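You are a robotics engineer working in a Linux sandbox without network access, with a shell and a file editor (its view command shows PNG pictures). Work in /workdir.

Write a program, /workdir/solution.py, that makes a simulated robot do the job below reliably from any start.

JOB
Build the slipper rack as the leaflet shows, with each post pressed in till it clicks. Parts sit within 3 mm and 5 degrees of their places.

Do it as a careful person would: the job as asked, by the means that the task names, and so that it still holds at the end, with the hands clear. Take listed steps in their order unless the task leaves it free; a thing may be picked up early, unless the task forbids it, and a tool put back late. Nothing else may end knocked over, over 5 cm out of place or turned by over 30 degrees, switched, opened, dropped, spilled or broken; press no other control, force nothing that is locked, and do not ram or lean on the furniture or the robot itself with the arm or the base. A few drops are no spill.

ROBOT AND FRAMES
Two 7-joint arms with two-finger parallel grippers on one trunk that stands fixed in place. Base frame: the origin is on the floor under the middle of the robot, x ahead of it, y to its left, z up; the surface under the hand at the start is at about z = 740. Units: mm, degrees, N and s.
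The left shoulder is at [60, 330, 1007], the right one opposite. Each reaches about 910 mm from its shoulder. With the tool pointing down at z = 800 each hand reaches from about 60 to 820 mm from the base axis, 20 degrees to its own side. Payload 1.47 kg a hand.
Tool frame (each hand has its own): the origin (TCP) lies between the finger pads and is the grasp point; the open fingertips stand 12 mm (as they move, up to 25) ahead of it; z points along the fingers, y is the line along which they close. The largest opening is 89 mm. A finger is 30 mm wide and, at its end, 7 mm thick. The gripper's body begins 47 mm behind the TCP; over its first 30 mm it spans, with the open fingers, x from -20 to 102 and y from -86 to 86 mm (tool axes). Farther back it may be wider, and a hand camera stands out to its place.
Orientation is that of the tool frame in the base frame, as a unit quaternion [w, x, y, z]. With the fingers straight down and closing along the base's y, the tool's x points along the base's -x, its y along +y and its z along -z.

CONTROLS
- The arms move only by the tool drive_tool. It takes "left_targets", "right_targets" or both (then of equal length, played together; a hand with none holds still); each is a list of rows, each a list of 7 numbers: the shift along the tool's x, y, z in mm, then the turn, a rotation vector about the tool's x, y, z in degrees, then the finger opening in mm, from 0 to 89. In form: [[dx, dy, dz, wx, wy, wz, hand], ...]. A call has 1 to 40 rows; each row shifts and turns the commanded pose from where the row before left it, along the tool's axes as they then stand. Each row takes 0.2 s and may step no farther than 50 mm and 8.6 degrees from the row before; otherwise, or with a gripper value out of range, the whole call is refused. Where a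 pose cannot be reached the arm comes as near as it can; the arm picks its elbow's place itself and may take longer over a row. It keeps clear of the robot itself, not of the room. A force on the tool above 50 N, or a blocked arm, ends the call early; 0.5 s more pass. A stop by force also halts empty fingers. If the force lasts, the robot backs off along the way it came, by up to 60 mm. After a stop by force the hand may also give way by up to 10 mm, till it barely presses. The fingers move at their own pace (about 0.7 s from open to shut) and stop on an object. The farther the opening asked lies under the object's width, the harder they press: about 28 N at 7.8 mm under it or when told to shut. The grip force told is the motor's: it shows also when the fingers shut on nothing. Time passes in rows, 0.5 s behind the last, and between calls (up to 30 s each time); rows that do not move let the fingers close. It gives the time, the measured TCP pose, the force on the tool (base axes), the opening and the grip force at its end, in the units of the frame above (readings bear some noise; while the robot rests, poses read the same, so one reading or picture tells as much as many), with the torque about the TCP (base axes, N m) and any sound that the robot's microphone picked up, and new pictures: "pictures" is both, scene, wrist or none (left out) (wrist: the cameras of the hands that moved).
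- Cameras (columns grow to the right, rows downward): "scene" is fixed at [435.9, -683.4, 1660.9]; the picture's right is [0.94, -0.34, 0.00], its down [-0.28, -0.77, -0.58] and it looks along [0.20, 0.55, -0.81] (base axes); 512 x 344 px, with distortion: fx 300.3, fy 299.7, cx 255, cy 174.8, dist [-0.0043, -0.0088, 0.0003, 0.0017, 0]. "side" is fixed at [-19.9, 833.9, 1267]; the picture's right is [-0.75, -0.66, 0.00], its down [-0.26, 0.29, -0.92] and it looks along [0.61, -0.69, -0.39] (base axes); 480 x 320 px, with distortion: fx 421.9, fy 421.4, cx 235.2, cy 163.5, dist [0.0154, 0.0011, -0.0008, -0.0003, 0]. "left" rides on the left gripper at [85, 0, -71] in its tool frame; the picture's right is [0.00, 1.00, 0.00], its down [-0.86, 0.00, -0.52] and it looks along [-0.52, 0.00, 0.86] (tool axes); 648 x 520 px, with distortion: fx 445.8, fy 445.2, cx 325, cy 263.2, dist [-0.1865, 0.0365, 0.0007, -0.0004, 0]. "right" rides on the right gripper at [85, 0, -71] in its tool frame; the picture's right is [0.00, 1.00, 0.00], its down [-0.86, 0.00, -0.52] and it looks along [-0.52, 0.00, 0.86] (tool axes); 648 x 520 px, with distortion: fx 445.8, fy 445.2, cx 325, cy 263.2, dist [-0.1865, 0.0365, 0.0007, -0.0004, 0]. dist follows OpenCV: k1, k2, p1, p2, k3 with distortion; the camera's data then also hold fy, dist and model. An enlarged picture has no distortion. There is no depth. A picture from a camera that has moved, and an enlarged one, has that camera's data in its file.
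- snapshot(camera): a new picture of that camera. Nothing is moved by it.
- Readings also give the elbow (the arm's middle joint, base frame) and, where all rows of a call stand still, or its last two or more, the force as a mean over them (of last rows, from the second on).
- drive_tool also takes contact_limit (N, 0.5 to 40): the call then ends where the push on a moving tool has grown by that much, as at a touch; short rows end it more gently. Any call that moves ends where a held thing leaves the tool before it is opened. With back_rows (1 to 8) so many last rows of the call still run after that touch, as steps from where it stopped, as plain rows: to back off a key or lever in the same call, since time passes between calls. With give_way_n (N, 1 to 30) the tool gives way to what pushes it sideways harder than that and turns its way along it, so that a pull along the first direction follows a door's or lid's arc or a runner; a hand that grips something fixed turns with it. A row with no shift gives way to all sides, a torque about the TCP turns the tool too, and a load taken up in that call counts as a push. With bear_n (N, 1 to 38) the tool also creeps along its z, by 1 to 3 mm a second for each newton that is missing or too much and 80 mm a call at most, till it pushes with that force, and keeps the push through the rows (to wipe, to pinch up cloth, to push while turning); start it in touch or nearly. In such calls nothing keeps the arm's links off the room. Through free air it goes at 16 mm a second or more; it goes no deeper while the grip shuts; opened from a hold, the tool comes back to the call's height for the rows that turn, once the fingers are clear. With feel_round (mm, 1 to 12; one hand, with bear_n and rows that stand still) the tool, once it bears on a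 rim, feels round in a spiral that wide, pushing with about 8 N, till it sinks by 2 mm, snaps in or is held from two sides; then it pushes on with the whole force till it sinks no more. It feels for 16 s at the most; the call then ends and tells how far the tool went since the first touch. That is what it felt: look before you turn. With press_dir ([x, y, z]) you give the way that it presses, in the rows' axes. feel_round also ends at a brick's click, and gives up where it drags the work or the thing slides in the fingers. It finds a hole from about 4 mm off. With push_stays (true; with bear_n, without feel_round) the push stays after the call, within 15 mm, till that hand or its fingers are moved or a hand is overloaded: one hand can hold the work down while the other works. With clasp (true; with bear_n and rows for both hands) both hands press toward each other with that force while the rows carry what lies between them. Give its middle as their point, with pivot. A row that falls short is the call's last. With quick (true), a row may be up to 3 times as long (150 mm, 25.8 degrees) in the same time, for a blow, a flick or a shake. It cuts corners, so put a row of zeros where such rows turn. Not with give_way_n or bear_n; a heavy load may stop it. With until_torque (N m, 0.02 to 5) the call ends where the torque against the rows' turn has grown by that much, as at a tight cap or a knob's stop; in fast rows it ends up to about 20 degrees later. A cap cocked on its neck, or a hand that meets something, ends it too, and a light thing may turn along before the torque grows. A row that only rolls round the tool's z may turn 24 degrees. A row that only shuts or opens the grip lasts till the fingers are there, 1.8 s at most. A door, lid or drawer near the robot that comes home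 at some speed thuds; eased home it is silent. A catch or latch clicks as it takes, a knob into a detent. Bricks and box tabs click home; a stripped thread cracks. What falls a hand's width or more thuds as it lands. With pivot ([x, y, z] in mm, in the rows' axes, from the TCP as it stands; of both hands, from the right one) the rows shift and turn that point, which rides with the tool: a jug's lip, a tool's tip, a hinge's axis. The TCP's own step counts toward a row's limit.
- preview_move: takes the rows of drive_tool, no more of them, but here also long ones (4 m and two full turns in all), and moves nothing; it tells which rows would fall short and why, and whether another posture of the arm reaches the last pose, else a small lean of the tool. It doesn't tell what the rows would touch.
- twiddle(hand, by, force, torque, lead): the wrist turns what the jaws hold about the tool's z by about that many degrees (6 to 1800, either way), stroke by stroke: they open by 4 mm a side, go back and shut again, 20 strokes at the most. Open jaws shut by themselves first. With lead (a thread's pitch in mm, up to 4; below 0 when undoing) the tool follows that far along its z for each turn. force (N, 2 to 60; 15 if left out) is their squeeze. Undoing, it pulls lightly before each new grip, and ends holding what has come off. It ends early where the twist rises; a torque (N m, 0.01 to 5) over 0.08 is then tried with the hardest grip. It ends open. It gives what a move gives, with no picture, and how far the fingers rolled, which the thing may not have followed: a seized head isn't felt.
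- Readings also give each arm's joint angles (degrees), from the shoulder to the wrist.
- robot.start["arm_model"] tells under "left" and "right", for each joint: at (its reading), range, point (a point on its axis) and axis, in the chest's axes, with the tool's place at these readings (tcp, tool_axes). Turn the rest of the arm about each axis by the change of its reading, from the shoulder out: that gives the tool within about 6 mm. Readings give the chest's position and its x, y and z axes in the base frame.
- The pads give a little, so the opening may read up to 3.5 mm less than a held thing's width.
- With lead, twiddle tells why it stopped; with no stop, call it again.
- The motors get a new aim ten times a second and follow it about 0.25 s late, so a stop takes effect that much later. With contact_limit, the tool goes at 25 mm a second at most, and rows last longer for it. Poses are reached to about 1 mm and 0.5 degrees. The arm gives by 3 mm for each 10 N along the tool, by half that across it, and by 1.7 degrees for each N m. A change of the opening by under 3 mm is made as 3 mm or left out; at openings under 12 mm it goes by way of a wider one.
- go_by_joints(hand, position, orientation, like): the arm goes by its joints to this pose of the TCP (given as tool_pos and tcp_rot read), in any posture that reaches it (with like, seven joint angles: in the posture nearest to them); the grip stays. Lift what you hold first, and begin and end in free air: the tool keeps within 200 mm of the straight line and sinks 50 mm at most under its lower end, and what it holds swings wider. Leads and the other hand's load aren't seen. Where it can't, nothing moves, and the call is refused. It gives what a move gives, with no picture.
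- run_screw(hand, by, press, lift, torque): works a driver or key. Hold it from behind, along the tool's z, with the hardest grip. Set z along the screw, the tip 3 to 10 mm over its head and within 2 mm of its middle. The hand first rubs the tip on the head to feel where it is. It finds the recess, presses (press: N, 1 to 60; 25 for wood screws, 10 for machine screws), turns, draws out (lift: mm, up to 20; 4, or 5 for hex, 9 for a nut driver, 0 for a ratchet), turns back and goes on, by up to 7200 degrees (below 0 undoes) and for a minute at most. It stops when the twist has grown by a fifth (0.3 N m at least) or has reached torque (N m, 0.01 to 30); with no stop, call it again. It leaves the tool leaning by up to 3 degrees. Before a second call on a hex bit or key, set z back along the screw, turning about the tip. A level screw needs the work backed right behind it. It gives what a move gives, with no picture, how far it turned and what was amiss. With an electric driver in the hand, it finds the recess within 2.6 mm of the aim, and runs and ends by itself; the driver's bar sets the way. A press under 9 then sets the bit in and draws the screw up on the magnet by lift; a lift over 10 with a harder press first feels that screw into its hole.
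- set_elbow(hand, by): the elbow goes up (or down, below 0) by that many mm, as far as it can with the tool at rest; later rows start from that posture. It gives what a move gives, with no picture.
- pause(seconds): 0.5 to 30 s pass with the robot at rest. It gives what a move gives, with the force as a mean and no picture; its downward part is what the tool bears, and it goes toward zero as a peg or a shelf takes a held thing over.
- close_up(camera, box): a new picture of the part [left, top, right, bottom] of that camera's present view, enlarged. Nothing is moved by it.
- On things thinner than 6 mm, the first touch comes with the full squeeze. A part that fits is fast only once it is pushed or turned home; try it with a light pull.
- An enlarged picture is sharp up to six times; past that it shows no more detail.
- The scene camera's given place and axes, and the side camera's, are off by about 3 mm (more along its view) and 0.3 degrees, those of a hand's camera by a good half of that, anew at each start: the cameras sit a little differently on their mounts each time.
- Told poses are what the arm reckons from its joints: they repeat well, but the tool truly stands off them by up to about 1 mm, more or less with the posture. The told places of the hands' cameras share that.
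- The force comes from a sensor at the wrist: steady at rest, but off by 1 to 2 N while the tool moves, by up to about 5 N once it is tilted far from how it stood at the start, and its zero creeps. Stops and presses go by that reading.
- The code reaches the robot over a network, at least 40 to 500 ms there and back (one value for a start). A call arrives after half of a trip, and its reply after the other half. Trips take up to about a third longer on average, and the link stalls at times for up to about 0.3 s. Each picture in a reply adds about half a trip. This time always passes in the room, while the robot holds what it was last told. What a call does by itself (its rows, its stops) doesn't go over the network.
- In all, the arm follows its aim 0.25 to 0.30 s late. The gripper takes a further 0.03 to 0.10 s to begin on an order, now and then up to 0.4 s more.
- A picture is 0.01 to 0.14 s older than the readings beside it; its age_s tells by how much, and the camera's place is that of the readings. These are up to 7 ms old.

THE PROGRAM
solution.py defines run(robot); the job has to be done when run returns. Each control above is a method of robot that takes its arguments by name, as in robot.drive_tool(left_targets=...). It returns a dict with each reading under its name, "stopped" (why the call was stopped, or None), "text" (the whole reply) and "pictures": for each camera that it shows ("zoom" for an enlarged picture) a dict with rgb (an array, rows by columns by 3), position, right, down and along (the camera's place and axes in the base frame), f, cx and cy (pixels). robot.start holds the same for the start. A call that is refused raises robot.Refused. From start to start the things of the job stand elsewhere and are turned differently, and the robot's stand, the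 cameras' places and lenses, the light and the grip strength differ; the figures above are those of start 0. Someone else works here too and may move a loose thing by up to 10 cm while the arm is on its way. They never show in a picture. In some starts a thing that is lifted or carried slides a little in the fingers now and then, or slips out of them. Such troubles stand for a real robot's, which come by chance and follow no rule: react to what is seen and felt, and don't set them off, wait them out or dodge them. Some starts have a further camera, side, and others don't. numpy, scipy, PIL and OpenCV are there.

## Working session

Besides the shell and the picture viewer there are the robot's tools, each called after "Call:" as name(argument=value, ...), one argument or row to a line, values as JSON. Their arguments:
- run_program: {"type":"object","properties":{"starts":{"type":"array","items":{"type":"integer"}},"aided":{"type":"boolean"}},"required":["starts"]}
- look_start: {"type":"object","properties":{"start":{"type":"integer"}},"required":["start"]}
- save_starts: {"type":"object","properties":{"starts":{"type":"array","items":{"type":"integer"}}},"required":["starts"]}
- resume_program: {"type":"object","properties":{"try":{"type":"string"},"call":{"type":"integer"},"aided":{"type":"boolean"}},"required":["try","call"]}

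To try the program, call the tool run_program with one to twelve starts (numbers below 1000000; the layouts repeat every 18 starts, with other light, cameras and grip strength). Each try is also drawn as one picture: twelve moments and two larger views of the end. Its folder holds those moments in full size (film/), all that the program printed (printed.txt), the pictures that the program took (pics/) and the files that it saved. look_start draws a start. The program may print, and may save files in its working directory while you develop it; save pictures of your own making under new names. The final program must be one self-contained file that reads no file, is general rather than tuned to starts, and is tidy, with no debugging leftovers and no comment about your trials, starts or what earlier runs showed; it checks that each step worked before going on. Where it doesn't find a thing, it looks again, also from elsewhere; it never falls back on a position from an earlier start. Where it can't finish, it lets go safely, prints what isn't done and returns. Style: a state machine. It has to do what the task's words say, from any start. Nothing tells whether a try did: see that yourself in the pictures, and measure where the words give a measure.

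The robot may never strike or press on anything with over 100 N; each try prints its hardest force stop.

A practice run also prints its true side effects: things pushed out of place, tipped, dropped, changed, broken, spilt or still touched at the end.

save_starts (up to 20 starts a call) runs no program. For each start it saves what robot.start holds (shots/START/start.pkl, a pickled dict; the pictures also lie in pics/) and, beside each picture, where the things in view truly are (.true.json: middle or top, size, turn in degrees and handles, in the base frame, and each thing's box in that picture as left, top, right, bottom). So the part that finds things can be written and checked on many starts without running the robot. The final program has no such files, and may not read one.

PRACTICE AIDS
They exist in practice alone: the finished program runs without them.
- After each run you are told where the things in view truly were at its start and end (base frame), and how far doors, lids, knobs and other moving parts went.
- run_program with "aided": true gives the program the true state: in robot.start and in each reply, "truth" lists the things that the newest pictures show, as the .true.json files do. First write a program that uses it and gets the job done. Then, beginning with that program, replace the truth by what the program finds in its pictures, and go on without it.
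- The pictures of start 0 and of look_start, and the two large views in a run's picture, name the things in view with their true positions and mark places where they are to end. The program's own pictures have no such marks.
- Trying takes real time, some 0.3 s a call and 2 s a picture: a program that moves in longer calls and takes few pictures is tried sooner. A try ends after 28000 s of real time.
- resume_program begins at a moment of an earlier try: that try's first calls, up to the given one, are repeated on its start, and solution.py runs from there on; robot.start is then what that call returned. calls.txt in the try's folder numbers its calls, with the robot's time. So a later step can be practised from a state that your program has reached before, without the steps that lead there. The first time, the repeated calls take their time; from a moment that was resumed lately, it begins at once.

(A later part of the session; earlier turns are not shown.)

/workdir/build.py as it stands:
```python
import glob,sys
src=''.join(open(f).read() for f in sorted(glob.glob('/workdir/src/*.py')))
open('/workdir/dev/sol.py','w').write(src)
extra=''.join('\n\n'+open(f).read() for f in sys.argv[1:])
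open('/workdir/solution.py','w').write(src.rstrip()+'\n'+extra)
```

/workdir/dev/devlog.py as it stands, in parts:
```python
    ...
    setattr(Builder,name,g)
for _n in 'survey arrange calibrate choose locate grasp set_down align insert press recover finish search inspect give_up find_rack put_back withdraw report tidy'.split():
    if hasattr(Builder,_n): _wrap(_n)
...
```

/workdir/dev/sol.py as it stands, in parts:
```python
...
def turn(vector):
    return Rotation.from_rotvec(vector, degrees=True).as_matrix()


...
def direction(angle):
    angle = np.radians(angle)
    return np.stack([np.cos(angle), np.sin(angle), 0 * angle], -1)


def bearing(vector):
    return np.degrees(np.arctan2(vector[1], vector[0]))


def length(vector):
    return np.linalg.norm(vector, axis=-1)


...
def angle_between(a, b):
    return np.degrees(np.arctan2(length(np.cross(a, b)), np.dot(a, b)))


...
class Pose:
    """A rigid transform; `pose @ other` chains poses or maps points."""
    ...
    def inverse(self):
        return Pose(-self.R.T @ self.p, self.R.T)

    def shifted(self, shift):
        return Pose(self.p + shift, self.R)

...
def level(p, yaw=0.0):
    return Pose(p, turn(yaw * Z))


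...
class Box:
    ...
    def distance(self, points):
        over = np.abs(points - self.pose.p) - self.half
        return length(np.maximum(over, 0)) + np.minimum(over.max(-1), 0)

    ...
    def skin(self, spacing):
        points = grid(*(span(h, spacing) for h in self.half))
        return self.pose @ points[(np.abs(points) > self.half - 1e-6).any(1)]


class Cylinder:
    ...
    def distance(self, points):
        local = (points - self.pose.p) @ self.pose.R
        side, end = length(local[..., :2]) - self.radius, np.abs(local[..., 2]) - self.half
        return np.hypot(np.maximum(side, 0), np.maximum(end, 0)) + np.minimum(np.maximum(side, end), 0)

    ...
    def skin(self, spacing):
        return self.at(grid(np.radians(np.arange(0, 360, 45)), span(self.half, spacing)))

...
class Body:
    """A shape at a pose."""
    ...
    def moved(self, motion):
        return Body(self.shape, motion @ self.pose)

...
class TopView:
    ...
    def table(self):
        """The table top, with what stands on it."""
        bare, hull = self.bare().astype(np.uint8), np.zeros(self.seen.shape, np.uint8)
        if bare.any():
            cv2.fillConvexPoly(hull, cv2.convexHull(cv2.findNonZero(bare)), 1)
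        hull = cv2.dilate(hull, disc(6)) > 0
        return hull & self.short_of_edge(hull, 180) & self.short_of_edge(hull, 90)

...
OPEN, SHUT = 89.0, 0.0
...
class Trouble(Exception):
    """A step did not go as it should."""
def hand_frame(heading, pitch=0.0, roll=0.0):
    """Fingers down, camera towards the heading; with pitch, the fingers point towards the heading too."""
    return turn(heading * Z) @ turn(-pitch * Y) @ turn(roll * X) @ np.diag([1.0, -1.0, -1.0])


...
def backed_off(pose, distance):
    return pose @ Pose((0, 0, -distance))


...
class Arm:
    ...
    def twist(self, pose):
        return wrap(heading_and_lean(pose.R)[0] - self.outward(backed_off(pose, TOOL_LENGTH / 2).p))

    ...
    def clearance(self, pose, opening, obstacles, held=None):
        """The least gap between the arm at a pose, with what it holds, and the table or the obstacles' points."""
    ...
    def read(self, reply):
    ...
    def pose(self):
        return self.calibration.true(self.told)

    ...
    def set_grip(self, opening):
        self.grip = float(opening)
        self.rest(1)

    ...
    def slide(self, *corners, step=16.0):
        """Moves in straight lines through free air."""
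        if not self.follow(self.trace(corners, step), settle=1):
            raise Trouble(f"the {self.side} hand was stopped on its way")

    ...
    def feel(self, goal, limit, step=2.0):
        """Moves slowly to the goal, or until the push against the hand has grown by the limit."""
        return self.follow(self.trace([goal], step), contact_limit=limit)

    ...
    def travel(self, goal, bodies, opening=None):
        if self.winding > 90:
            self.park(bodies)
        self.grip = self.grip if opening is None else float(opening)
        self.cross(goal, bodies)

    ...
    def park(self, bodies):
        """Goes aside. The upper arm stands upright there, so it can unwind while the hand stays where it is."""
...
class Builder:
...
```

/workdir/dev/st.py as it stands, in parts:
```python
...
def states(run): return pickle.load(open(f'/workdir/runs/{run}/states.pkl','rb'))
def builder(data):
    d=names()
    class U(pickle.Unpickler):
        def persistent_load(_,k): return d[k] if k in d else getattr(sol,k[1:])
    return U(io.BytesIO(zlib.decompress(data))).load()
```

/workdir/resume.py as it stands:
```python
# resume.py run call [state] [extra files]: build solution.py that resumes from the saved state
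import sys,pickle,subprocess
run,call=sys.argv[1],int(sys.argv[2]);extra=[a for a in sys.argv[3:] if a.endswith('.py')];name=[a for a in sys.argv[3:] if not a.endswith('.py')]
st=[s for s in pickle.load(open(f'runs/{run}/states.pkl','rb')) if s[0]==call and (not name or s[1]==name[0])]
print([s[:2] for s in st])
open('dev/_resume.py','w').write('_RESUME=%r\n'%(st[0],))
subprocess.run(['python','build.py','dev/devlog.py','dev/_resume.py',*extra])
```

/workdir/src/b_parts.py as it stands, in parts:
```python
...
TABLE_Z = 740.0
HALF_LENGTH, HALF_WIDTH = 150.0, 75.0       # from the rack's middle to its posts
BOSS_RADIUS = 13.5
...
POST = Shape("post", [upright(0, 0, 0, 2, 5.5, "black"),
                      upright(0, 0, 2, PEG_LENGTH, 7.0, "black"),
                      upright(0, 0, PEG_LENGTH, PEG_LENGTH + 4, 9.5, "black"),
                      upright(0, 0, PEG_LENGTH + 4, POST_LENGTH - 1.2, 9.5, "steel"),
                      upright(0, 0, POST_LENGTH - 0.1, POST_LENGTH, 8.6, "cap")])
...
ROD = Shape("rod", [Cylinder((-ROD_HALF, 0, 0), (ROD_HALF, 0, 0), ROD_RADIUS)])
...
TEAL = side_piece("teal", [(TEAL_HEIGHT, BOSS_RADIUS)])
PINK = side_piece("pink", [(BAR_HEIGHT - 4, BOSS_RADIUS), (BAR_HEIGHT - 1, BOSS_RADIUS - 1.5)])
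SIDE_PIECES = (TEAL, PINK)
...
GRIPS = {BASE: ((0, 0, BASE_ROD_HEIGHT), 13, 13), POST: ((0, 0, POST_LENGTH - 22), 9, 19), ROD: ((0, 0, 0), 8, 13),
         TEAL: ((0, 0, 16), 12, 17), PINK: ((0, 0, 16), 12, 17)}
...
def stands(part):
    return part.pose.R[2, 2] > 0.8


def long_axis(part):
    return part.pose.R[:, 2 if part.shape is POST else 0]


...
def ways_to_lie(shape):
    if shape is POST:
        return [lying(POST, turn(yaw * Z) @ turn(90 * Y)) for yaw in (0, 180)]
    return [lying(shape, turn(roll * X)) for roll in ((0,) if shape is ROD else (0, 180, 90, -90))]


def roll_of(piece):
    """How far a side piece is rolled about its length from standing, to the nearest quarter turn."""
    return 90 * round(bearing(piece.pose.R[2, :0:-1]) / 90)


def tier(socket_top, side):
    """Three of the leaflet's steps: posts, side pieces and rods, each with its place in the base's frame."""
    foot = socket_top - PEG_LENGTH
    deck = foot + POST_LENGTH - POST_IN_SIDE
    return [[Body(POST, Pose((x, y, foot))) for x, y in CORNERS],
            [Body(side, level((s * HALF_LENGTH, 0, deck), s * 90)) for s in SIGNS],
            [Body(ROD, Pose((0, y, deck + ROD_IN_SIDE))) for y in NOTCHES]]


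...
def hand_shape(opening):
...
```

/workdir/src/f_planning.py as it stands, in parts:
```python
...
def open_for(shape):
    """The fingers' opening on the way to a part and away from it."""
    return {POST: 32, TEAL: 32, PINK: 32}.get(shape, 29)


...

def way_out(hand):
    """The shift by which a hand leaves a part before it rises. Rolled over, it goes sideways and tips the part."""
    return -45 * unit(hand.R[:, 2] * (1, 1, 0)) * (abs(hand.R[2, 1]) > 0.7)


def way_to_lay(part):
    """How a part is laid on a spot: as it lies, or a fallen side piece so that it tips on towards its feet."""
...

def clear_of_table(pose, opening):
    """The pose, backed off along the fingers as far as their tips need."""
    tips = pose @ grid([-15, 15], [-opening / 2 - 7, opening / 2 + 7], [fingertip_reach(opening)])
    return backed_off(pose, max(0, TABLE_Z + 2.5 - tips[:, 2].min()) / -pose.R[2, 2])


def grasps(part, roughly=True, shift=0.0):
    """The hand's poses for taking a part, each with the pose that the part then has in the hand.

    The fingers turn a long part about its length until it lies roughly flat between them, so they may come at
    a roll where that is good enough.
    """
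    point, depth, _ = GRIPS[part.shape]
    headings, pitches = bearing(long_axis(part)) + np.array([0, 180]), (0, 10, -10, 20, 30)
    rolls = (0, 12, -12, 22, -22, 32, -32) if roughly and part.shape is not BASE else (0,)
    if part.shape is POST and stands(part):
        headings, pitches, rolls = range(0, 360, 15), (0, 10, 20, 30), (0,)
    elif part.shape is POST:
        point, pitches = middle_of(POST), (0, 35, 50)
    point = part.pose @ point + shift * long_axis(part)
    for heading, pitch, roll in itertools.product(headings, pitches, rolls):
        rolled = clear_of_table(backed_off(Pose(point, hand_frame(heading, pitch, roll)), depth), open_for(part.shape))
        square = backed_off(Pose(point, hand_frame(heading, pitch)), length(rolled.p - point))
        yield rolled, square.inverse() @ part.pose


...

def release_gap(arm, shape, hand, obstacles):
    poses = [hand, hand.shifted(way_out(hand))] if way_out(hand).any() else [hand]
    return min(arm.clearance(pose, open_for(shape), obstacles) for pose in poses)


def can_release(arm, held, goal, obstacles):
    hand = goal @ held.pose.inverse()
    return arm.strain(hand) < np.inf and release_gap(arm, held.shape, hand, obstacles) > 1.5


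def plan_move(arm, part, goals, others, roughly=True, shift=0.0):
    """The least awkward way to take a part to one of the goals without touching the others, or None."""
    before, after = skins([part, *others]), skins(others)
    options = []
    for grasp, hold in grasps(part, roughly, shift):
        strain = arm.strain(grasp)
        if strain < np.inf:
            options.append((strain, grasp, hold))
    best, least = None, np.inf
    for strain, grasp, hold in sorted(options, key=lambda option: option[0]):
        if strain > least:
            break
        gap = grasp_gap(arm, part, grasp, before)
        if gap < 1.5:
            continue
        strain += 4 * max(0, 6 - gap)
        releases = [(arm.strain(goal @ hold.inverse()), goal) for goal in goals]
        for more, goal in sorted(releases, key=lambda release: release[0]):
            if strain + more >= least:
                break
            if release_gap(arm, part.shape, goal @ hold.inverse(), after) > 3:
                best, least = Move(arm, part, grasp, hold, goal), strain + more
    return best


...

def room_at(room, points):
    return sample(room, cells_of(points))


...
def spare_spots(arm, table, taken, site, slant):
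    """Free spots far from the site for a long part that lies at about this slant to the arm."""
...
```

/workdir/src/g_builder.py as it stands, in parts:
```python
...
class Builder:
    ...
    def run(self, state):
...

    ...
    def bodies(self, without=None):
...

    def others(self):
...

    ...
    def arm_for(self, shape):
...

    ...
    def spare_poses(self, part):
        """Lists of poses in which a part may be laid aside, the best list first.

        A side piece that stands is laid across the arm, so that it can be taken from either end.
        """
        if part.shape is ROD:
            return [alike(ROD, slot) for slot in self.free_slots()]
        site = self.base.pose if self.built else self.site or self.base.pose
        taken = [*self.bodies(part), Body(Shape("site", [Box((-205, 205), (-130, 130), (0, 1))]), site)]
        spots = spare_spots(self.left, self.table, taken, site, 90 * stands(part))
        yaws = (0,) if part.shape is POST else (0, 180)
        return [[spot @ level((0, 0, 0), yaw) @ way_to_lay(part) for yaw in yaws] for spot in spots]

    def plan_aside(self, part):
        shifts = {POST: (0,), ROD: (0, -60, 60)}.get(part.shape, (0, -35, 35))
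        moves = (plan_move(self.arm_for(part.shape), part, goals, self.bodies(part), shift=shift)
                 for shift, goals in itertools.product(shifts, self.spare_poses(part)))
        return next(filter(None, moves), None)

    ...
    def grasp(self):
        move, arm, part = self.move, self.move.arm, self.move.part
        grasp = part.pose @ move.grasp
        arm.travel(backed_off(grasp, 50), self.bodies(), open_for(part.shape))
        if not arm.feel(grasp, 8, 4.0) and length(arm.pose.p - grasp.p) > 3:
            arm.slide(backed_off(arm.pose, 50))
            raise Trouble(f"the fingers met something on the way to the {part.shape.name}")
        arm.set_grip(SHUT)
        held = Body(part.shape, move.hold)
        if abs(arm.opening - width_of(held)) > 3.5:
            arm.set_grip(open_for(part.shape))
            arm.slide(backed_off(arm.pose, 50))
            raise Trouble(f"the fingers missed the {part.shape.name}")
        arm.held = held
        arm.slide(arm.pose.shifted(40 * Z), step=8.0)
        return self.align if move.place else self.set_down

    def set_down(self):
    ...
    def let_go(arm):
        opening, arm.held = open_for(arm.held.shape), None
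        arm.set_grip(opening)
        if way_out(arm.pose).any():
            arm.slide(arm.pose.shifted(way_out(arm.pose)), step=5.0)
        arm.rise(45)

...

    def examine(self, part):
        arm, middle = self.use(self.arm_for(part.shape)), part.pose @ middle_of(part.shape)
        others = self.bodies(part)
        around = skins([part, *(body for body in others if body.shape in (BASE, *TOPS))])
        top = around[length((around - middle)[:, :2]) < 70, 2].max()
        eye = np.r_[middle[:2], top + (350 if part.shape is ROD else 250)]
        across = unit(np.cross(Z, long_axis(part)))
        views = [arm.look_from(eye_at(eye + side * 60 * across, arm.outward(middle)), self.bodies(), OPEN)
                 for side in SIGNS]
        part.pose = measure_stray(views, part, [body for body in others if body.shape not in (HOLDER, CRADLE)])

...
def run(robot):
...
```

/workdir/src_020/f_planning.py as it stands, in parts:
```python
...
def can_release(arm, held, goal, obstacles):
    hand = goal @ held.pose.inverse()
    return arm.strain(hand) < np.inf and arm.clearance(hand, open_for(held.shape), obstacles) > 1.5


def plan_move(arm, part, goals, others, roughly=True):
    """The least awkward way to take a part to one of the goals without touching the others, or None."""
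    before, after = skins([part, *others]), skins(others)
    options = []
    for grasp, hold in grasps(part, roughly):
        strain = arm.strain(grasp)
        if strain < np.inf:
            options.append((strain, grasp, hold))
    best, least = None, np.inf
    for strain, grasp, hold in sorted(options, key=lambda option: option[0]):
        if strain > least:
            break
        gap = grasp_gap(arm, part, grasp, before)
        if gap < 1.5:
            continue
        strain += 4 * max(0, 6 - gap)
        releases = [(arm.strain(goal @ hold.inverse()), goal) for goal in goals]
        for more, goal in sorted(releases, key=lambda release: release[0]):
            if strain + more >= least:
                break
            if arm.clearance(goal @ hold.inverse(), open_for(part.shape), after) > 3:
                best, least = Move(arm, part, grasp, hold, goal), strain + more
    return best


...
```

```bash
cd /workdir; cp -r src src_025; python - <<'E'
import re
def sub(f,a,b,n=1):
    s=open(f).read();assert s.count(a)>=1,(f,a);open(f,'w').write(s.replace(a,b) if n==0 else s.replace(a,b,n))
f='src/f_planning.py'
s=open(f).read()
i=s.index('def way_out(hand):');j=s.index('def clear_of_table')
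s=s[:i]+s[j:]
i=s.index('def release_gap');j=s.index('def can_release')
s=s[:i]+s[j:]
s=s.replace("release_gap(arm, held.shape, hand, obstacles) > 1.5","arm.clearance(hand, open_for(held.shape), obstacles) > 1.5")
s=s.replace("release_gap(arm, part.shape, goal @ hold.inverse(), after) > 3","arm.clearance(goal @ hold.inverse(), open_for(part.shape), after) > 3")
s=s.replace('''def room_at(room, points):''','''def plan_turn(held, roll, helper):
    """How a side piece that is held at this roll is set right, high above the table.

    Gives the holding hand's pose, the piece's new pose in that hand, and the poses at which the helper
    takes it by its upper end and lets go of it again.
    """
    end = np.sign(long_axis(held)[0])
    along = end * long_axis(held)
    hand = Pose((450, 0, 1090), hand_frame(90 * helper.sign, 45 + bearing(along[::2]) / 2))
    point = np.array(GRIPS[held.shape][0])
    righted = held.pose @ Pose(point, turn(-roll * X)) @ Pose(-point)
    boss = (end * (HALF_WIDTH + 10), 0, held.shape.skin[:, 2].max() / 2)
    grips = [Pose(boss, turn(-end * 90 * Y) @ turn(twist * Z)) for twist in (0, 180)]
    ways = [(hand @ held.pose @ grip, hand @ righted @ grip) for grip in grips]
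    return hand, righted, *min(ways, key=lambda poses: max(abs(helper.twist(pose)) for pose in poses))


def room_at(room, points):''')
open(f,'w').write(s)
f='src/g_builder.py'
sub(f,'''        yaws = (0,) if part.shape is POST else (0, 180)
        return [[spot @ level((0, 0, 0), yaw) @ way_to_lay(part) for yaw in yaws] for spot in spots]
''','''        ways = ways_to_lie(POST)[:1] if part.shape is POST else [level((0, 0, 0), yaw) for yaw in (0, 180)]
        return [[spot @ way for way in ways] for spot in spots]
''')
sub(f,'''        spots = spare_spots(self.left, self.table, taken, site, 90 * stands(part))
''','''        spots = spare_spots(self.left, self.table, taken, site, 0 if part.shape is POST else 90)
''')
sub(f,'''        A side piece that stands is laid across the arm''','''        A side piece is laid across the arm''')
sub(f,'''        shifts = {POST: (0,), ROD: (0, -60, 60)}.get(part.shape, (0, -35, 35))
        moves = (plan_move(self.arm_for(part.shape), part, goals, self.bodies(part), shift=shift)
                 for shift, goals in itertools.product(shifts, self.spare_poses(part)))
''','''        """The move that lays a part aside. A fallen side piece is only lifted, since it has to be turned first."""
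        shifts = {POST: (0,), ROD: (0, -60, 60)}.get(part.shape, (0, -21, 21))
        spots = [[part.pose]] if has_fallen(part) else self.spare_poses(part)
        moves = (plan_move(self.arm_for(part.shape), part, goals, self.bodies(part), shift=shift)
                 for shift, goals in itertools.product(shifts, spots))
''')
sub(f,'''        return self.align if move.place else self.set_down
''','''        if has_fallen(part):
            return self.turn_over
        return self.align if move.place else self.set_down
''')
sub(f,'''        if way_out(arm.pose).any():
            arm.slide(arm.pose.shifted(way_out(arm.pose)), step=5.0)
''','')
sub(f,'''    def examine(self, part):''','''    def turn_over(self):
        """Sets a fallen side piece right in the left hand: the right hand takes it by its end and rolls it."""
        left, right, piece = self.left, self.right, self.move.part
        hand, righted, before, after = plan_turn(left.held, roll_of(piece), right)
        left.travel(hand, self.others())
        in_the_air = [Body(hand_shape(round(OPEN)), hand), left.held.moved(hand)]
        right.travel(backed_off(before, 60), [*self.others(), *in_the_air], 48)
        self.hand_over(left, right, before, hand @ left.held.pose, 2 * BOSS_RADIUS)
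        right.slide(after)
        self.hand_over(right, left, hand, hand @ righted, GRIPS[piece.shape][2])
        right.park(self.others())
        piece.pose = level(np.r_[piece.pose.p[:2], TABLE_Z], piece.pose.yaw)
        self.move.home = piece.pose
        return self.put_back

    def hand_over(self, giver, taker, grasp, pose, width):
        taker.feel(grasp, 8, 4.0)
        taker.set_grip(SHUT)
        if abs(taker.opening - width) > 4:
            taker.set_grip(48)
            taker.slide(backed_off(grasp, 60))
            raise Trouble(f"the {taker.side} hand missed the {giver.held.shape.name}")
        self.move.arm, taker.held, giver.held = taker, Body(giver.held.shape, grasp.inverse() @ pose), None
        giver.set_grip(48)
        giver.slide(backed_off(giver.pose, 60))

    def examine(self, part):''')
sub('src/b_parts.py','''def tier(''','''def has_fallen(part):
    return part.shape in SIDE_PIECES and roll_of(part) != 0


def tier(''')
E
cat > dev/x1.py <<'E'
def experiment(b):
    teal=b.move.part
    pink=[p for p in b.loose if p.shape is PINK and p.pose.p[1]>650][0]
    b.strays=[teal,pink];b.troubles=0
    def stop(): return None
    b.choose=b.arrange=stop
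    b.run(b.tidy)
E
sed -i 's/ report tidy/ report tidy turn_over/' dev/devlog.py
python resume.py 022_start46 184 grasp dev/x1.py; cat > dev/t6.py <<'E'
from st import *
st=[s for s in states('022_start46') if s[0]==184][-1]
b=builder(st[2])
for shape in (TEAL,PINK):
  for way in ways_to_lie(shape)[1:]:
    part=Body(shape,level((600,500,740),30)@way)
    for g,hold in list(grasps(part,False))[::2]:
        h,r,a,c=plan_turn(Body(shape,hold),roll_of(part),b.right)
        print(shape.name,roll_of(part),'left lean %.0f tw %.0f'%(angle_between(h.R[:,2],-Z),b.left.twist(h)),a.p.round(),a.R[:,2].round(2),'tw %.0f %.0f'%(b.right.twist(a),b.right.twist(c)),'up',r.R[:,2].round(2),'gap %.0f %.0f'%tuple(Body(hand_shape(48),x).distance(Body(hand_shape(48),h).skin()).min() for x in (a,c)))
E
python dev/t6.py
```

```text
[(184, 'grasp')]
teal 180 left lean 45 tw -58 [ 450.  -72. 1138.] [-0.    0.71 -0.71] tw -114 66 up [-0.  0. -1.] gap 46 34
teal 180 left lean 40 tw -57 [ 450.  -66. 1143.] [-0.    0.64 -0.77] tw -115 64 up [-0.17  0.   -0.98] gap 25 16
teal 180 left lean 60 tw -60 [ 450.  -87. 1122.] [-0.    0.87 -0.5 ] tw -109 70 up [ 0.5   0.   -0.87] gap 43 43
teal 180 left lean 50 tw -59 [ 450.  -78. 1133.] [ 0.    0.77 -0.64] tw -112 67 up [ 0.17  0.   -0.98] gap 44 44
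teal 180 left lean 55 tw -60 [ 450.  -82. 1128.] [ 0.    0.82 -0.57] tw -111 69 up [ 0.34  0.   -0.94] gap 43 43
teal 90 left lean 45 tw -58 [ 445.  -70. 1140.] [-0.    0.71 -0.71] tw -24 -114 up [ 0.  0. -1.] gap 8 40
teal 90 left lean 40 tw -57 [ 445.  -65. 1143.] [-0.    0.64 -0.77] tw -26 -116 up [-0.17  0.   -0.98] gap -4 19
teal 90 left lean 60 tw -60 [ 445.  -92. 1122.] [-0.    0.87 -0.5 ] tw -19 -109 up [ 0.5   0.   -0.87] gap 50 47
teal 90 left lean 50 tw -59 [ 455.  -78. 1134.] [ 0.    0.77 -0.64] tw -22 68 up [ 0.17  0.   -0.98] gap 33 45
teal 90 left lean 55 tw -60 [ 455.  -85. 1128.] [ 0.    0.82 -0.57] tw -20 69 up [ 0.34  0.   -0.94] gap 51 45
teal -90 left lean 45 tw -58 [ 455.  -70. 1140.] [ 0.    0.71 -0.71] tw -24 66 up [ 0.  0. -1.] gap 8 34
teal -90 left lean 40 tw -57 [ 455.  -65. 1143.] [ 0.    0.64 -0.77] tw -25 64 up [-0.17  0.   -0.98] gap -4 16
teal -90 left lean 60 tw -60 [ 455.  -92. 1122.] [ 0.    0.87 -0.5 ] tw -18 71 up [ 0.5   0.   -0.87] gap 50 47
teal -90 left lean 50 tw -59 [ 445.  -78. 1134.] [-0.    0.77 -0.64] tw -22 -112 up [ 0.17  0.   -0.98] gap 33 45
teal -90 left lean 55 tw -60 [ 445.  -85. 1128.] [-0.    0.82 -0.57] tw -21 -111 up [ 0.34  0.   -0.94] gap 51 45
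pink 180 left lean 45 tw -58 [ 450.  -70. 1141.] [-0.    0.71 -0.71] tw 66 -114 up [-0.  0. -1.] gap 34 46
pink 180 left lean 40 tw -57 [ 450.  -65. 1143.] [-0.    0.64 -0.77] tw 64 -115 up [-0.17  0.   -0.98] gap 16 27
pink 180 left lean 60 tw -60 [ 450.  -92. 1123.] [-0.    0.87 -0.5 ] tw 71 -108 up [ 0.5   0.   -0.87] gap 48 48
pink 180 left lean 50 tw -59 [ 450.  -77. 1135.] [ 0.    0.77 -0.64] tw 68 -112 up [ 0.17  0.   -0.98] gap 45 45
pink 180 left lean 55 tw -60 [ 450.  -85. 1129.] [ 0.    0.82 -0.57] tw 70 -110 up [ 0.34  0.   -0.94] gap 46 46
pink 90 left lean 45 tw -58 [ 452.  -70. 1140.] [-0.    0.71 -0.71] tw -24 -114 up [ 0.  0. -1.] gap 8 46
pink 90 left lean 40 tw -57 [ 452.  -65. 1143.] [-0.    0.64 -0.77] tw -25 -115 up [-0.17  0.   -0.98] gap -4 26
pink 90 left lean 60 tw -60 [ 452.  -92. 1122.] [-0.    0.87 -0.5 ] tw -19 -108 up [ 0.5   0.   -0.87] gap 51 47
pink 90 left lean 50 tw -59 [ 448.  -78. 1134.] [ 0.    0.77 -0.64] tw -22 68 up [ 0.17  0.   -0.98] gap 33 45
pink 90 left lean 55 tw -60 [ 448.  -85. 1128.] [ 0.    0.82 -0.57] tw -20 70 up [ 0.34  0.   -0.94] gap 51 45
pink -90 left lean 45 tw -58 [ 448.  -70. 1140.] [ 0.    0.71 -0.71] tw -24 66 up [ 0.  0. -1.] gap 8 34
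pink -90 left lean 40 tw -57 [ 448.  -65. 1143.] [ 0.    0.64 -0.77] tw -26 65 up [-0.17  0.   -0.98] gap -4 16
pink -90 left lean 60 tw -60 [ 448.  -92. 1122.] [ 0.    0.87 -0.5 ] tw -19 72 up [ 0.5   0.   -0.87] gap 51 47
pink -90 left lean 50 tw -59 [ 452.  -78. 1134.] [-0.    0.77 -0.64] tw -22 -112 up [ 0.17  0.   -0.98] gap 33 45
pink -90 left lean 55 tw -60 [ 452.  -85. 1128.] [-0.    0.82 -0.57] tw -20 -110 up [ 0.34  0.   -0.94] gap 51 45
```

```bash
cd /workdir; python - <<'E'
def sub(f,a,b,n=1):
    s=open(f).read();assert s.count(a)>=1,(f,a);open(f,'w').write(s.replace(a,b) if n==0 else s.replace(a,b,n))
f='src/f_planning.py'
sub(f,'''    point = part.pose @ point + shift * long_axis(part)
    for heading, pitch, roll in itertools.product(headings, pitches, rolls):
        rolled = clear_of_table(backed_off(Pose(point, hand_frame(heading, pitch, roll)), depth), open_for(part.shape))
        square = backed_off(Pose(point, hand_frame(heading, pitch)), length(rolled.p - point))
''','''    for heading, pitch, roll in itertools.product(headings, pitches, rolls):
        aim = part.pose @ point + shift * direction(heading)
        rolled = clear_of_table(backed_off(Pose(aim, hand_frame(heading, pitch, roll)), depth), open_for(part.shape))
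        square = backed_off(Pose(aim, hand_frame(heading, pitch)), length(rolled.p - aim))
''')
f='src/g_builder.py'
sub(f,'''        """The move that lays a part aside. A fallen side piece is only lifted, since it has to be turned first."""
        shifts = {POST: (0,), ROD: (0, -60, 60)}.get(part.shape, (0, -21, 21))
        spots = [[part.pose]] if has_fallen(part) else self.spare_poses(part)
''','''        """The move that lays a part aside. A fallen side piece is only lifted, with room for the other hand."""
        if has_fallen(part):
            shifts, spots = (-21, -42), [[part.pose]]
        else:
            shifts, spots = {POST: (0,), ROD: (0, -60, 60)}.get(part.shape, (0, -35, 35)), self.spare_poses(part)
''')
E
python resume.py 022_start46 184 grasp dev/x1.py
```

```text
[(184, 'grasp')]
```

Call:
resume_program(
  try="022_start46",
  call=184,
)

```text
start 46: the program ran to its end; ended at 515 s after 0 calls; force stops 0; side effects: none; picture: runs/026_start46/film.png
truly, at the start (base frame, mm): rack base middle [665.0, 82.0, 753.0], turned 111.0 degrees; teal side piece middle [441.0, 380.0, 761.0], turned 1.0 degrees; teal side piece middle [547.0, 534.0, 761.0], turned 168.0 degrees; shelf rod middle [625.0, -146.0, 762.0], turned 90.0 degrees; shelf rod middle [625.0, -184.0, 762.0], turned 90.0 degrees; shelf rod middle [625.0, -226.0, 762.0], turned 90.0 degrees; pink side piece middle [868.0, 544.0, 754.0], turned -93.0 degrees; pink side piece middle [635.0, 499.0, 754.0], turned -163.0 degrees; shelf rod middle [625.0, -266.0, 762.0], turned 90.0 degrees; shelf rod middle [625.0, -304.0, 762.0], turned 90.0 degrees; shelf rod middle [625.0, -344.0, 762.0], turned 90.0 degrees; rack post middle [720.0, 470.0, 799.0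], turned -90.0 degrees; rack post middle [720.0, 420.0, 799.0], turned -90.0 degrees; rack post middle [720.0, 370.0, 799.0], turned -90.0 degrees; rack post middle [720.0, 320.0, 799.0], turned -90.0 degrees; rack post middle [770.0, 470.0, 799.0], turned -90.0 degrees
truly, at the end (base frame, mm): rack base middle [517.0, 106.0, 753.0], turned 90.0 degrees; teal side piece middle [441.0, 380.0, 761.0], turned 1.0 degrees; teal side piece middle [543.0, 611.0, 754.0], turned 116.0 degrees; shelf rod middle [625.0, -146.0, 762.0], turned 90.0 degrees; shelf rod middle [625.0, -184.0, 762.0], turned 90.0 degrees; shelf rod middle [625.0, -226.0, 762.0], turned 90.0 degrees; pink side piece middle [649.0, 687.0, 754.0], turned 89.0 degrees; pink side piece middle [635.0, 499.0, 754.0], turned -163.0 degrees; shelf rod middle [625.0, -266.0, 762.0], turned 90.0 degrees; shelf rod middle [625.0, -304.0, 762.0], turned 90.0 degrees; shelf rod middle [625.0, -344.0, 762.0], turned 90.0 degrees; rack post middle [720.0, 470.0, 799.0], turned -90.0 degrees; rack post middle [720.0, 420.0, 799.0], turned -90.0 degrees; rack post middle [720.0, 370.0, 799.0], turned -90.0 degrees; rack post middle [720.0, 320.0, 799.0], turned -90.0 degrees; rack post middle [770.0, 470.0, 799.0], turned -90.0 degrees
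CRASH (_S['n'],name,_dump(self)))
                                                 ~~~~~^^^^^^
  File "solution.py", line 1951, in _dump
    f=io.BytesIO();P(f,2).dump(b);return zlib.compress(f.getvalue())
                   ~~~~~~~~~~~^^^
AttributeError: Can't get local object 'experiment.<locals>.stop'
```

```bash
cd /workdir; cat > dev/x1.py <<'E'
def experiment(b):
    teal=b.move.part
    pink=[p for p in b.loose if p.shape is PINK and p.pose.p[1]>650][0]
    b.strays=[teal,pink];b.troubles=0
    Builder.choose=Builder.arrange=lambda s:None
    b.run(b.tidy)
E
python resume.py 022_start46 184 grasp dev/x1.py
```

```text
[(184, 'grasp')]
```

Call:
resume_program(
  try="022_start46",
  call=184,
)

```text
start 46: the program ran to its end; ended at 691 s after 63 calls; force stops 0; side effects: none; picture: runs/027_start46/film.png
truly, at the start (base frame, mm): rack base middle [665.0, 82.0, 753.0], turned 111.0 degrees; teal side piece middle [441.0, 380.0, 761.0], turned 1.0 degrees; teal side piece middle [547.0, 534.0, 761.0], turned 168.0 degrees; shelf rod middle [625.0, -146.0, 762.0], turned 90.0 degrees; shelf rod middle [625.0, -184.0, 762.0], turned 90.0 degrees; shelf rod middle [625.0, -226.0, 762.0], turned 90.0 degrees; pink side piece middle [868.0, 544.0, 754.0], turned -93.0 degrees; pink side piece middle [635.0, 499.0, 754.0], turned -163.0 degrees; shelf rod middle [625.0, -266.0, 762.0], turned 90.0 degrees; shelf rod middle [625.0, -304.0, 762.0], turned 90.0 degrees; shelf rod middle [625.0, -344.0, 762.0], turned 90.0 degrees; rack post middle [720.0, 470.0, 799.0], turned -90.0 degrees; rack post middle [720.0, 420.0, 799.0], turned -90.0 degrees; rack post middle [720.0, 370.0, 799.0], turned -90.0 degrees; rack post middle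 [720.0, 320.0, 799.0], turned -90.0 degrees; rack post middle [770.0, 470.0, 799.0], turned -90.0 degrees
truly, at the end (base frame, mm): rack base middle [517.0, 106.0, 753.0], turned 90.0 degrees; teal side piece middle [441.0, 380.0, 761.0], turned 1.0 degrees; teal side piece middle [556.0, 593.0, 761.0], turned -64.0 degrees; shelf rod middle [625.0, -146.0, 762.0], turned 90.0 degrees; shelf rod middle [625.0, -184.0, 762.0], turned 90.0 degrees; shelf rod middle [625.0, -226.0, 762.0], turned 90.0 degrees; pink side piece middle [650.0, 672.0, 754.0], turned -90.0 degrees; pink side piece middle [635.0, 499.0, 754.0], turned -163.0 degrees; shelf rod middle [625.0, -266.0, 762.0], turned 90.0 degrees; shelf rod middle [625.0, -304.0, 762.0], turned 90.0 degrees; shelf rod middle [625.0, -344.0, 762.0], turned 90.0 degrees; rack post middle [720.0, 470.0, 799.0], turned -90.0 degrees; rack post middle [720.0, 420.0, 799.0], turned -90.0 degrees; rack post middle [720.0, 370.0, 799.0], turned -90.0 degrees; rack post middle [720.0, 320.0, 799.0], turned -90.0 degrees; rack post middle [770.0, 470.0, 799.0], turned -90.0 degrees
```

```bash
cd /workdir; cut -c1-230 runs/027_start46/log.txt | head -90
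```

```text
> tidy t 0 call 184
    #185 l n7 [540.1 533.7 913. ] h29.6 l30.8 F [-0.6  0.5 -0.1] w 88.9 J -10 0 -14 140 -18 10 22 
    #186 l n2 [540.1 533.8 913.2] h29.6 l30.8 F [-0.5  0.3 -0.4] w 88.9 J -10 0 -14 140 -18 10 22 
    #187 l n7 [487.9 641.5 913.5] h29.7 l30.8 F [-0.7  0.4 -0.3] w 88.9 J -16 1 -19 138 17 10 -21 
    #188 l n2 [487.4 642.5 912.3] h29.7 l30.9 F [-0.5  0.6 -0.5] w 88.9 J -16 1 -19 138 18 10 -22 
    #189 l n2 [487.4 642.5 912.3] h29.7 l30.9 F [-0.5  0.2 -0.5] w 88.9 J -16 1 -19 138 18 10 -22 
   fit v[0, 1] teal teal [ 0.2  0.8  1.8  0.  -0.1 -0.5  1.5] share 0.64 n 460 [545.8 604.8 758.8] h26.5 l0.1
   fit v[0, 1] teal teal [-0.2  2.7 -6.4  0.   0.  -0.6  1.5] share 0.52 n 415 [544.6 606.3 758.7] h26.4 l0.0
   fit v[0, 1] teal teal [ 0.5  1.4 -0.4  0.   0.1 -0.5  0.6] share 0.57 n 436 [545.8 605.5 752.3] h26.5 l0.1
   fit v[0, 1] teal teal [ 0.4  2.2  0.2  0.  -0.1 -0.5  0.4] share 0.65 n 479 [545.3 606.2 754.5] h26.5 l0.1
   stray teal mid [545.3 606.2 754.5] axis [9.  4.5 0. ] roll -90 notch -0.07
> grasp t 523.0 call 189
    #190 l n10 [527.4 595.4 818.1] h26.3 l0.1 F [-0.1  0.1 -0.2] w 31.5 J -15 25 -16 112 9 45 -10 
    #191 l n13 [527.2 596.1 766.8] h26.3 l0.4 F [0.  0.1 0. ] w 31.5 J -16 30 -14 112 12 39 -12 
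    #192 l n1 [527.4 596.2 767.2] h26.3 l0.4 F [0.2 0.  0. ] w 24.1 J -16 30 -14 112 12 39 -12 
    #193 l n6 [527.1 595.9 806.9] h26.3 l0.4 F [ 0.   0.2 -1.1] w 24.1 J -16 26 -15 112 10 44 -10 
> turn_over t 535.7 call 193
    #194 l n30 [ 451.    -0.3 1090.5] h-89.9 l45.0 F [ 0.2 -0.2 -1.6] w 24.1 J 18 -10 7 119 50 59 -87 
    #195 r n20 [ 455.8 -126.7 1197.2] h-0.4 l44.9 F [-0.3 -0.2 -0.1] w 47.9 J -56 -24 45 105 61 100 -7 
    #196 r n15 [ 454.9  -84.3 1154.5] h0.2 l45.0 F [-0.6 -0.2  0.4] w 47.9 J -54 -26 50 112 64 94 -9 
    #197 r n1 [ 454.9  -84.1 1154.6] h0.2 l45.0 F [-0.4  0.1  0.2] w 26.9 J -54 -26 50 111 64 94 -9 
    #198 l n1 [ 451.2   -0.2 1090.5] h-89.8 l44.9 F [ 0.1 -0.1 -0.5] w 47.9 J 18 -10 7 119 50 59 -87 
    #199 l n5 [ 450.9   41.9 1133.5] h-89.8 l44.9 F [ 0.4 -0.2 -0.8] w 48.3 J 15 -14 4 116 47 68 -86 
    #200 r n14 [ 450.1  -81.4 1158.9] h90.2 l44.8 F [-0.5 -0.5 -1. ] w 26.9 J -44 -23 44 112 60 90 -96 
    #201 l n16 [ 449.6    0.3 1088.2] h-89.7 l44.9 F [ 0.1 -0.2 -0.5] w 47.9 J 18 -10 7 120 50 59 -87 
    #202 l n1 [ 449.9    0.4 1088.3] h-89.7 l44.9 F [ 0.3 -0.2 -0.7] w 17.1 J 18 -10 7 120 50 59 -87 
    #203 r n1 [ 450.   -81.4 1159.1] h90.1 l45.0 F [-0.6 -0.4 -0.1] w 47.9 J -44 -23 43 112 60 90 -96 
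    #204 r n5 [ 450.1 -124.6 1201.5] h90.1 l45.0 F [-1.1 -0.1  0. ] w 47.9 J -44 -21 37 105 57 97 -95 
    #205 r n25 [ 479.2 -539.5 1059.6] h-25.2 l0.2 F [-0.4  0.1  0. ] w 47.9 J -58 -2 31 104 2 78 -2 
> put_back t 574.9 call 205
> set_down t 574.9 call 205
    #206 l n30 [536.8 580.5 825.2] h26.2 l0.3 F [-0.2  0.3 -0.2] w 16.8 J -14 24 -15 111 8 46 -7 
    #207 l n2 [534.1 581.9 824.2] h26.7 l0.4 F [ 0.1  0.4 -0.2] w 16.8 J -14 24 -15 111 8 46 -7 
    #208 l n12 [533.5 582.  778.1] h26.7 l0.2 F [-0.2  0.2  0. ] w 16.8 J -15 29 -14 113 10 40 -8 
    #209 l n8 [534.6 582.  769.5] h26.1 l0.5 F [-1.2  0.   3.7] w 16.8 J -15 30 -14 112 10 39 -8 
    #210 l n1 [534.3 581.7 766.6] h26.1 l0.5 F [0.  0.5 0. ] w 31.8 J -15 30 -14 113 10 38 -9 
    #211 l n4 [534.3 581.1 812. ] h26.1 l0.5 F [ 0.2  0.4 -0.2] w 31.8 J -14 25 -15 112 8 44 -7 
> tidy t 592.1 call 211
    #212 l n11 [548.2 520.3 927.1] h27.8 l30.6 F [-0.2  0.2 -0.4] w 88.9 J -8 -2 -14 138 -16 13 20 
    #213 l n2 [548.2 520.5 927.2] h27.8 l30.6 F [-0.6  0.4 -0.3] w 88.9 J -8 -2 -14 138 -16 13 20 
    #214 l n7 [494.4 627.1 927.5] h27.9 l31.0 F [ 0.   0.7 -0.4] w 88.9 J -10 -1 -24 138 14 12 -19 
    #215 l n2 [494.4 626.9 927.4] h27.8 l31.0 F [-0.2  0.  -0.4] w 88.9 J -10 -1 -24 138 14 12 -19 
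   fit v[2, 3] teal teal [ 0.2 -0.2 -1.2  0.   0.3 -0.4  0.1] share 0.87 n 574 [556.3 591.9 755.7] h26.6 l0.3
   fit v[2, 3] teal teal [  0.3   1.5 -10.1   0.   -0.   -0.4   0.1] share 0.73 n 531 [555.6 593.5 755. ] h26.6 l0.0
   fit v[2, 3] teal teal [ 7.6 -2.   2.4  0.  -0.  -0.5 -0.2] share 0.42 n 306 [563.7 593.7 755. ] h26.5 l0.0
   fit v[2, 3] teal teal [ 0.8  1.1 -3.8  0.  -0.  -0.5 -1.1] share 0.35 n 245 [556.2 593.3 750.5] h26.5 l0.0
   stray teal mid [555.5 593.3 755.7] axis [-8.9 -4.5  0.1] roll 0 notch 0.29
    #216 l n7 [616.6 608.8 927.8] h31.4 l31.2 F [-0.4  0.3 -0.3] w 88.9 J -4 16 -22 118 8 16 0 
    #217 l n2 [616.4 608.8 927.8] h31.4 l31.2 F [-0.6  0.3 -0.3] w 88.9 J -4 16 -22 118 8 16 0 
    #218 l n7 [616.2 729.  927.6] h31.4 l30.9 F [-0.7  0.5 -0.1] w 88.9 J -22 26 -15 101 20 23 -19 
    #219 l n2 [616.1 728.9 927.6] h31.4 l30.9 F [-0.3  0.6 -0.3] w 88.9 J -22 26 -15 101 20 23 -19 
   fit v[4, 5] pink pink [-0.9  1.6  3.3  0.   0.1 -0.1  1.3] share 0.72 n 458 [649.1 687.6 757.8] h-0.1 l0.1
   fit v[4, 5] pink pink [-0.5  3.   8.6  0.   0.  -0.1  1.4] share 0.61 n 451 [649.5 689.  762.1] h-0.1 l0.0
   fit v[4, 5] pink pink [ 2.1  2.9  7.2  0.   0.1 -0.1  0.1] share 0.48 n 352 [652.1 688.9 760. ] h-0.1 l0.1
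   fit v[4, 5] pink pink [ 0.1  0.4  0.3  0.   0.  -0.1  0.6] share 0.71 n 493 [650.1 686.4 754.5] h-0.1 l0.0
   stray pink mid [650.1 686.4 754.5] axis [10. -0. -0.] roll -90 notch -0.06
> grasp t 610.1 call 219
    #220 l n13 [628.5 687.4 818.5] h-0.2 l0.2 F [ 0.2  0.5 -0.1] w 31.8 J -26 50 -10 68 9 63 -37 
    #221 l n13 [630.  687.3 767.8] h-0.2 l0.2 F [-0.3  0.  -0.1] w 31.8 J -26 54 -10 69 9 57 -37 
    #222 l n1 [629.6 687.6 767.9] h-0.2 l0.3 F [0.  0.1 0.2] w 24.1 J -26 54 -10 69 9 57 -37 
    #223 l n6 [629.8 687.6 808. ] h-0.2 l0.4 F [ 0.2  0.4 -0.6] w 24.1 J -26 51 -10 68 8 62 -36 
> turn_over t 623.4 call 223
    #224 l n32 [ 450.2   -0.5 1089.7] h-89.8 l45.3 F [ 0.5  0.1 -1.1] w 24.1 J 7 -11 17 120 52 60 -89 
    #225 r n20 [ 447.6 -127.1 1196.4] h0.1 l44.7 F [-0.5 -0.3  0.3] w 47.9 J -43 -21 36 107 57 97 -6 
    #226 r n15 [ 447.6  -83.9 1156.4] h-0.0 l45.1 F [-0.4 -0.5  0.2] w 47.9 J -42 -23 42 113 60 89 -6 
    #227 r n1 [ 447.6  -84.2 1156.5] h-0.2 l45.0 F [-0.2 -1.3  0.1] w 26.9 J -42 -23 42 113 60 89 -6 
    #228 l n1 [ 450.    -0.2 1090. ] h-89.8 l45.3 F [ 0.3 -0.4 -0.3] w 47.9 J 7 -11 17 120 52 60 -89 
    #229 l n5 [ 450.1   41.8 1131.9] h-89.9 l45.4 F [ 0.2 -0.5 -0.8] w 48.3 J 5 -14 13 117 50 69 -88 
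    #230 r n14 [ 450.4  -86.8 1154.2] h90.0 l45.4 F [-0.4 -0.4 -0.3] w 26.9 J -32 -20 35 114 57 85 -95 
    #231 l n15 [ 449.7    0.2 1091. ] h-89.8 l44.9 F [ 0.1  0.2 -0.2] w 48.3 J 7 -11 17 119 52 60 -88 
    #232 l n1 [ 450.9    0.7 1091.1] h-90.2 l44.9 F [ 2.4  0.2 -0.5] w 17.1 J 7 -10 17 119 51 60 -88 
    #233 r n1 [ 450.1  -86.6 1154.7] h90.2 l45.2 F [-0.6 -0.2  0. ] w 47.6 J -32 -20 35 114 57 85 -95 
    #234 r n5 [ 449.5 -129.7 1196.3] h90.4 l45.2 F [-0.4  0.1 -0.4] w 47.6 J -35 -19 30 107 55 94 -95 
    #235 r n25 [ 478.7 -539.5 1058.8] h-25.1 l0.2 F [-0.2  0.1  0.3] w 47.6 J -47 -2 20 104 1 78 -2 
    #236 r n2 [ 480.2 -539.9 1060. ] h-25.1 l0.2 F [-0.6  0.1 -0.1] w 47.6 J -47 -2 20 104 1 78 -2 
> put_back t 663.9 call 236
> set_down t 663.9 call 236
    #237 l n32 [627.2 671.8 824.3] h-0.0 l0.1 F [0.  0.3 0. ] w 16.8 J -24 47 -12 72 9 61 -36 
    #238 l n2 [628.5 672.6 825.2] h-0.0 l0.1 F [-0.2  0.1  0. ] w 16.8 J -24 48 -11 72 9 62 -36 
    #239 l n12 [629.7 671.2 776.9] h-0.6 l0.4 F [0.1 0.3 0.3] w 16.8 J -24 52 -10 73 10 57 -37 
    #240 l n7 [629.2 672.  770.2] h0.1 l0.4 F [-1.  -0.3  4.3] w 16.8 J -24 52 -10 74 10 55 -36 
    #241 l n1 [628.8 671.7 766.8] h0.0 l0.4 F [-0.3  0.4  0.1] w 31.8 J -24 52 -10 74 10 55 -36 
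    #242 l n4 [628.5 671.7 811.7] h0.0 l0.4 F [-0.3  0.4  0.1] w 31.8 J -24 48 -11 73 9 59 -36 
> tidy t 681.2 call 242
    #243 l n13 [619.9 592.5 927.2] h30.1 l30.8 F [-0.3  0.1 -0.2] w 88.9 J -6 15 -19 119 5 16 3 
    #244 l n2 [618.3 593.5 927.1] h30.0 l31.0 F [-0.3  0.6 -0.1] w 88.9 J -6 15 -20 119 4 16 3 
    #245 l n2 [618.4 593.4 927. ] h30.0 l30.9 F [-0.4  0.6 -0.1] w 88.9 J -6 15 -20 119 4 16 4 
    #246 l n7 [619.3 713.1 928.3] h30.1 l31.0 F [-0.5  0.2 -0.1] w 88.9 J -24 25 -12 103 17 22 -17 
    #247 l n2 [619.4 712.9 928.3] h30.1 l31.0 F [-0.4  0.3 -0.1] w 88.9 J -24 25 -12 103 17 22 -17 
   fit v[6, 7] pink pink [ 0.  -0.8  0.4  0.   0.1  0.4 -0. ] share 0.69 n 435 [650.  671.2 754.9] h0.4 l0.1
```

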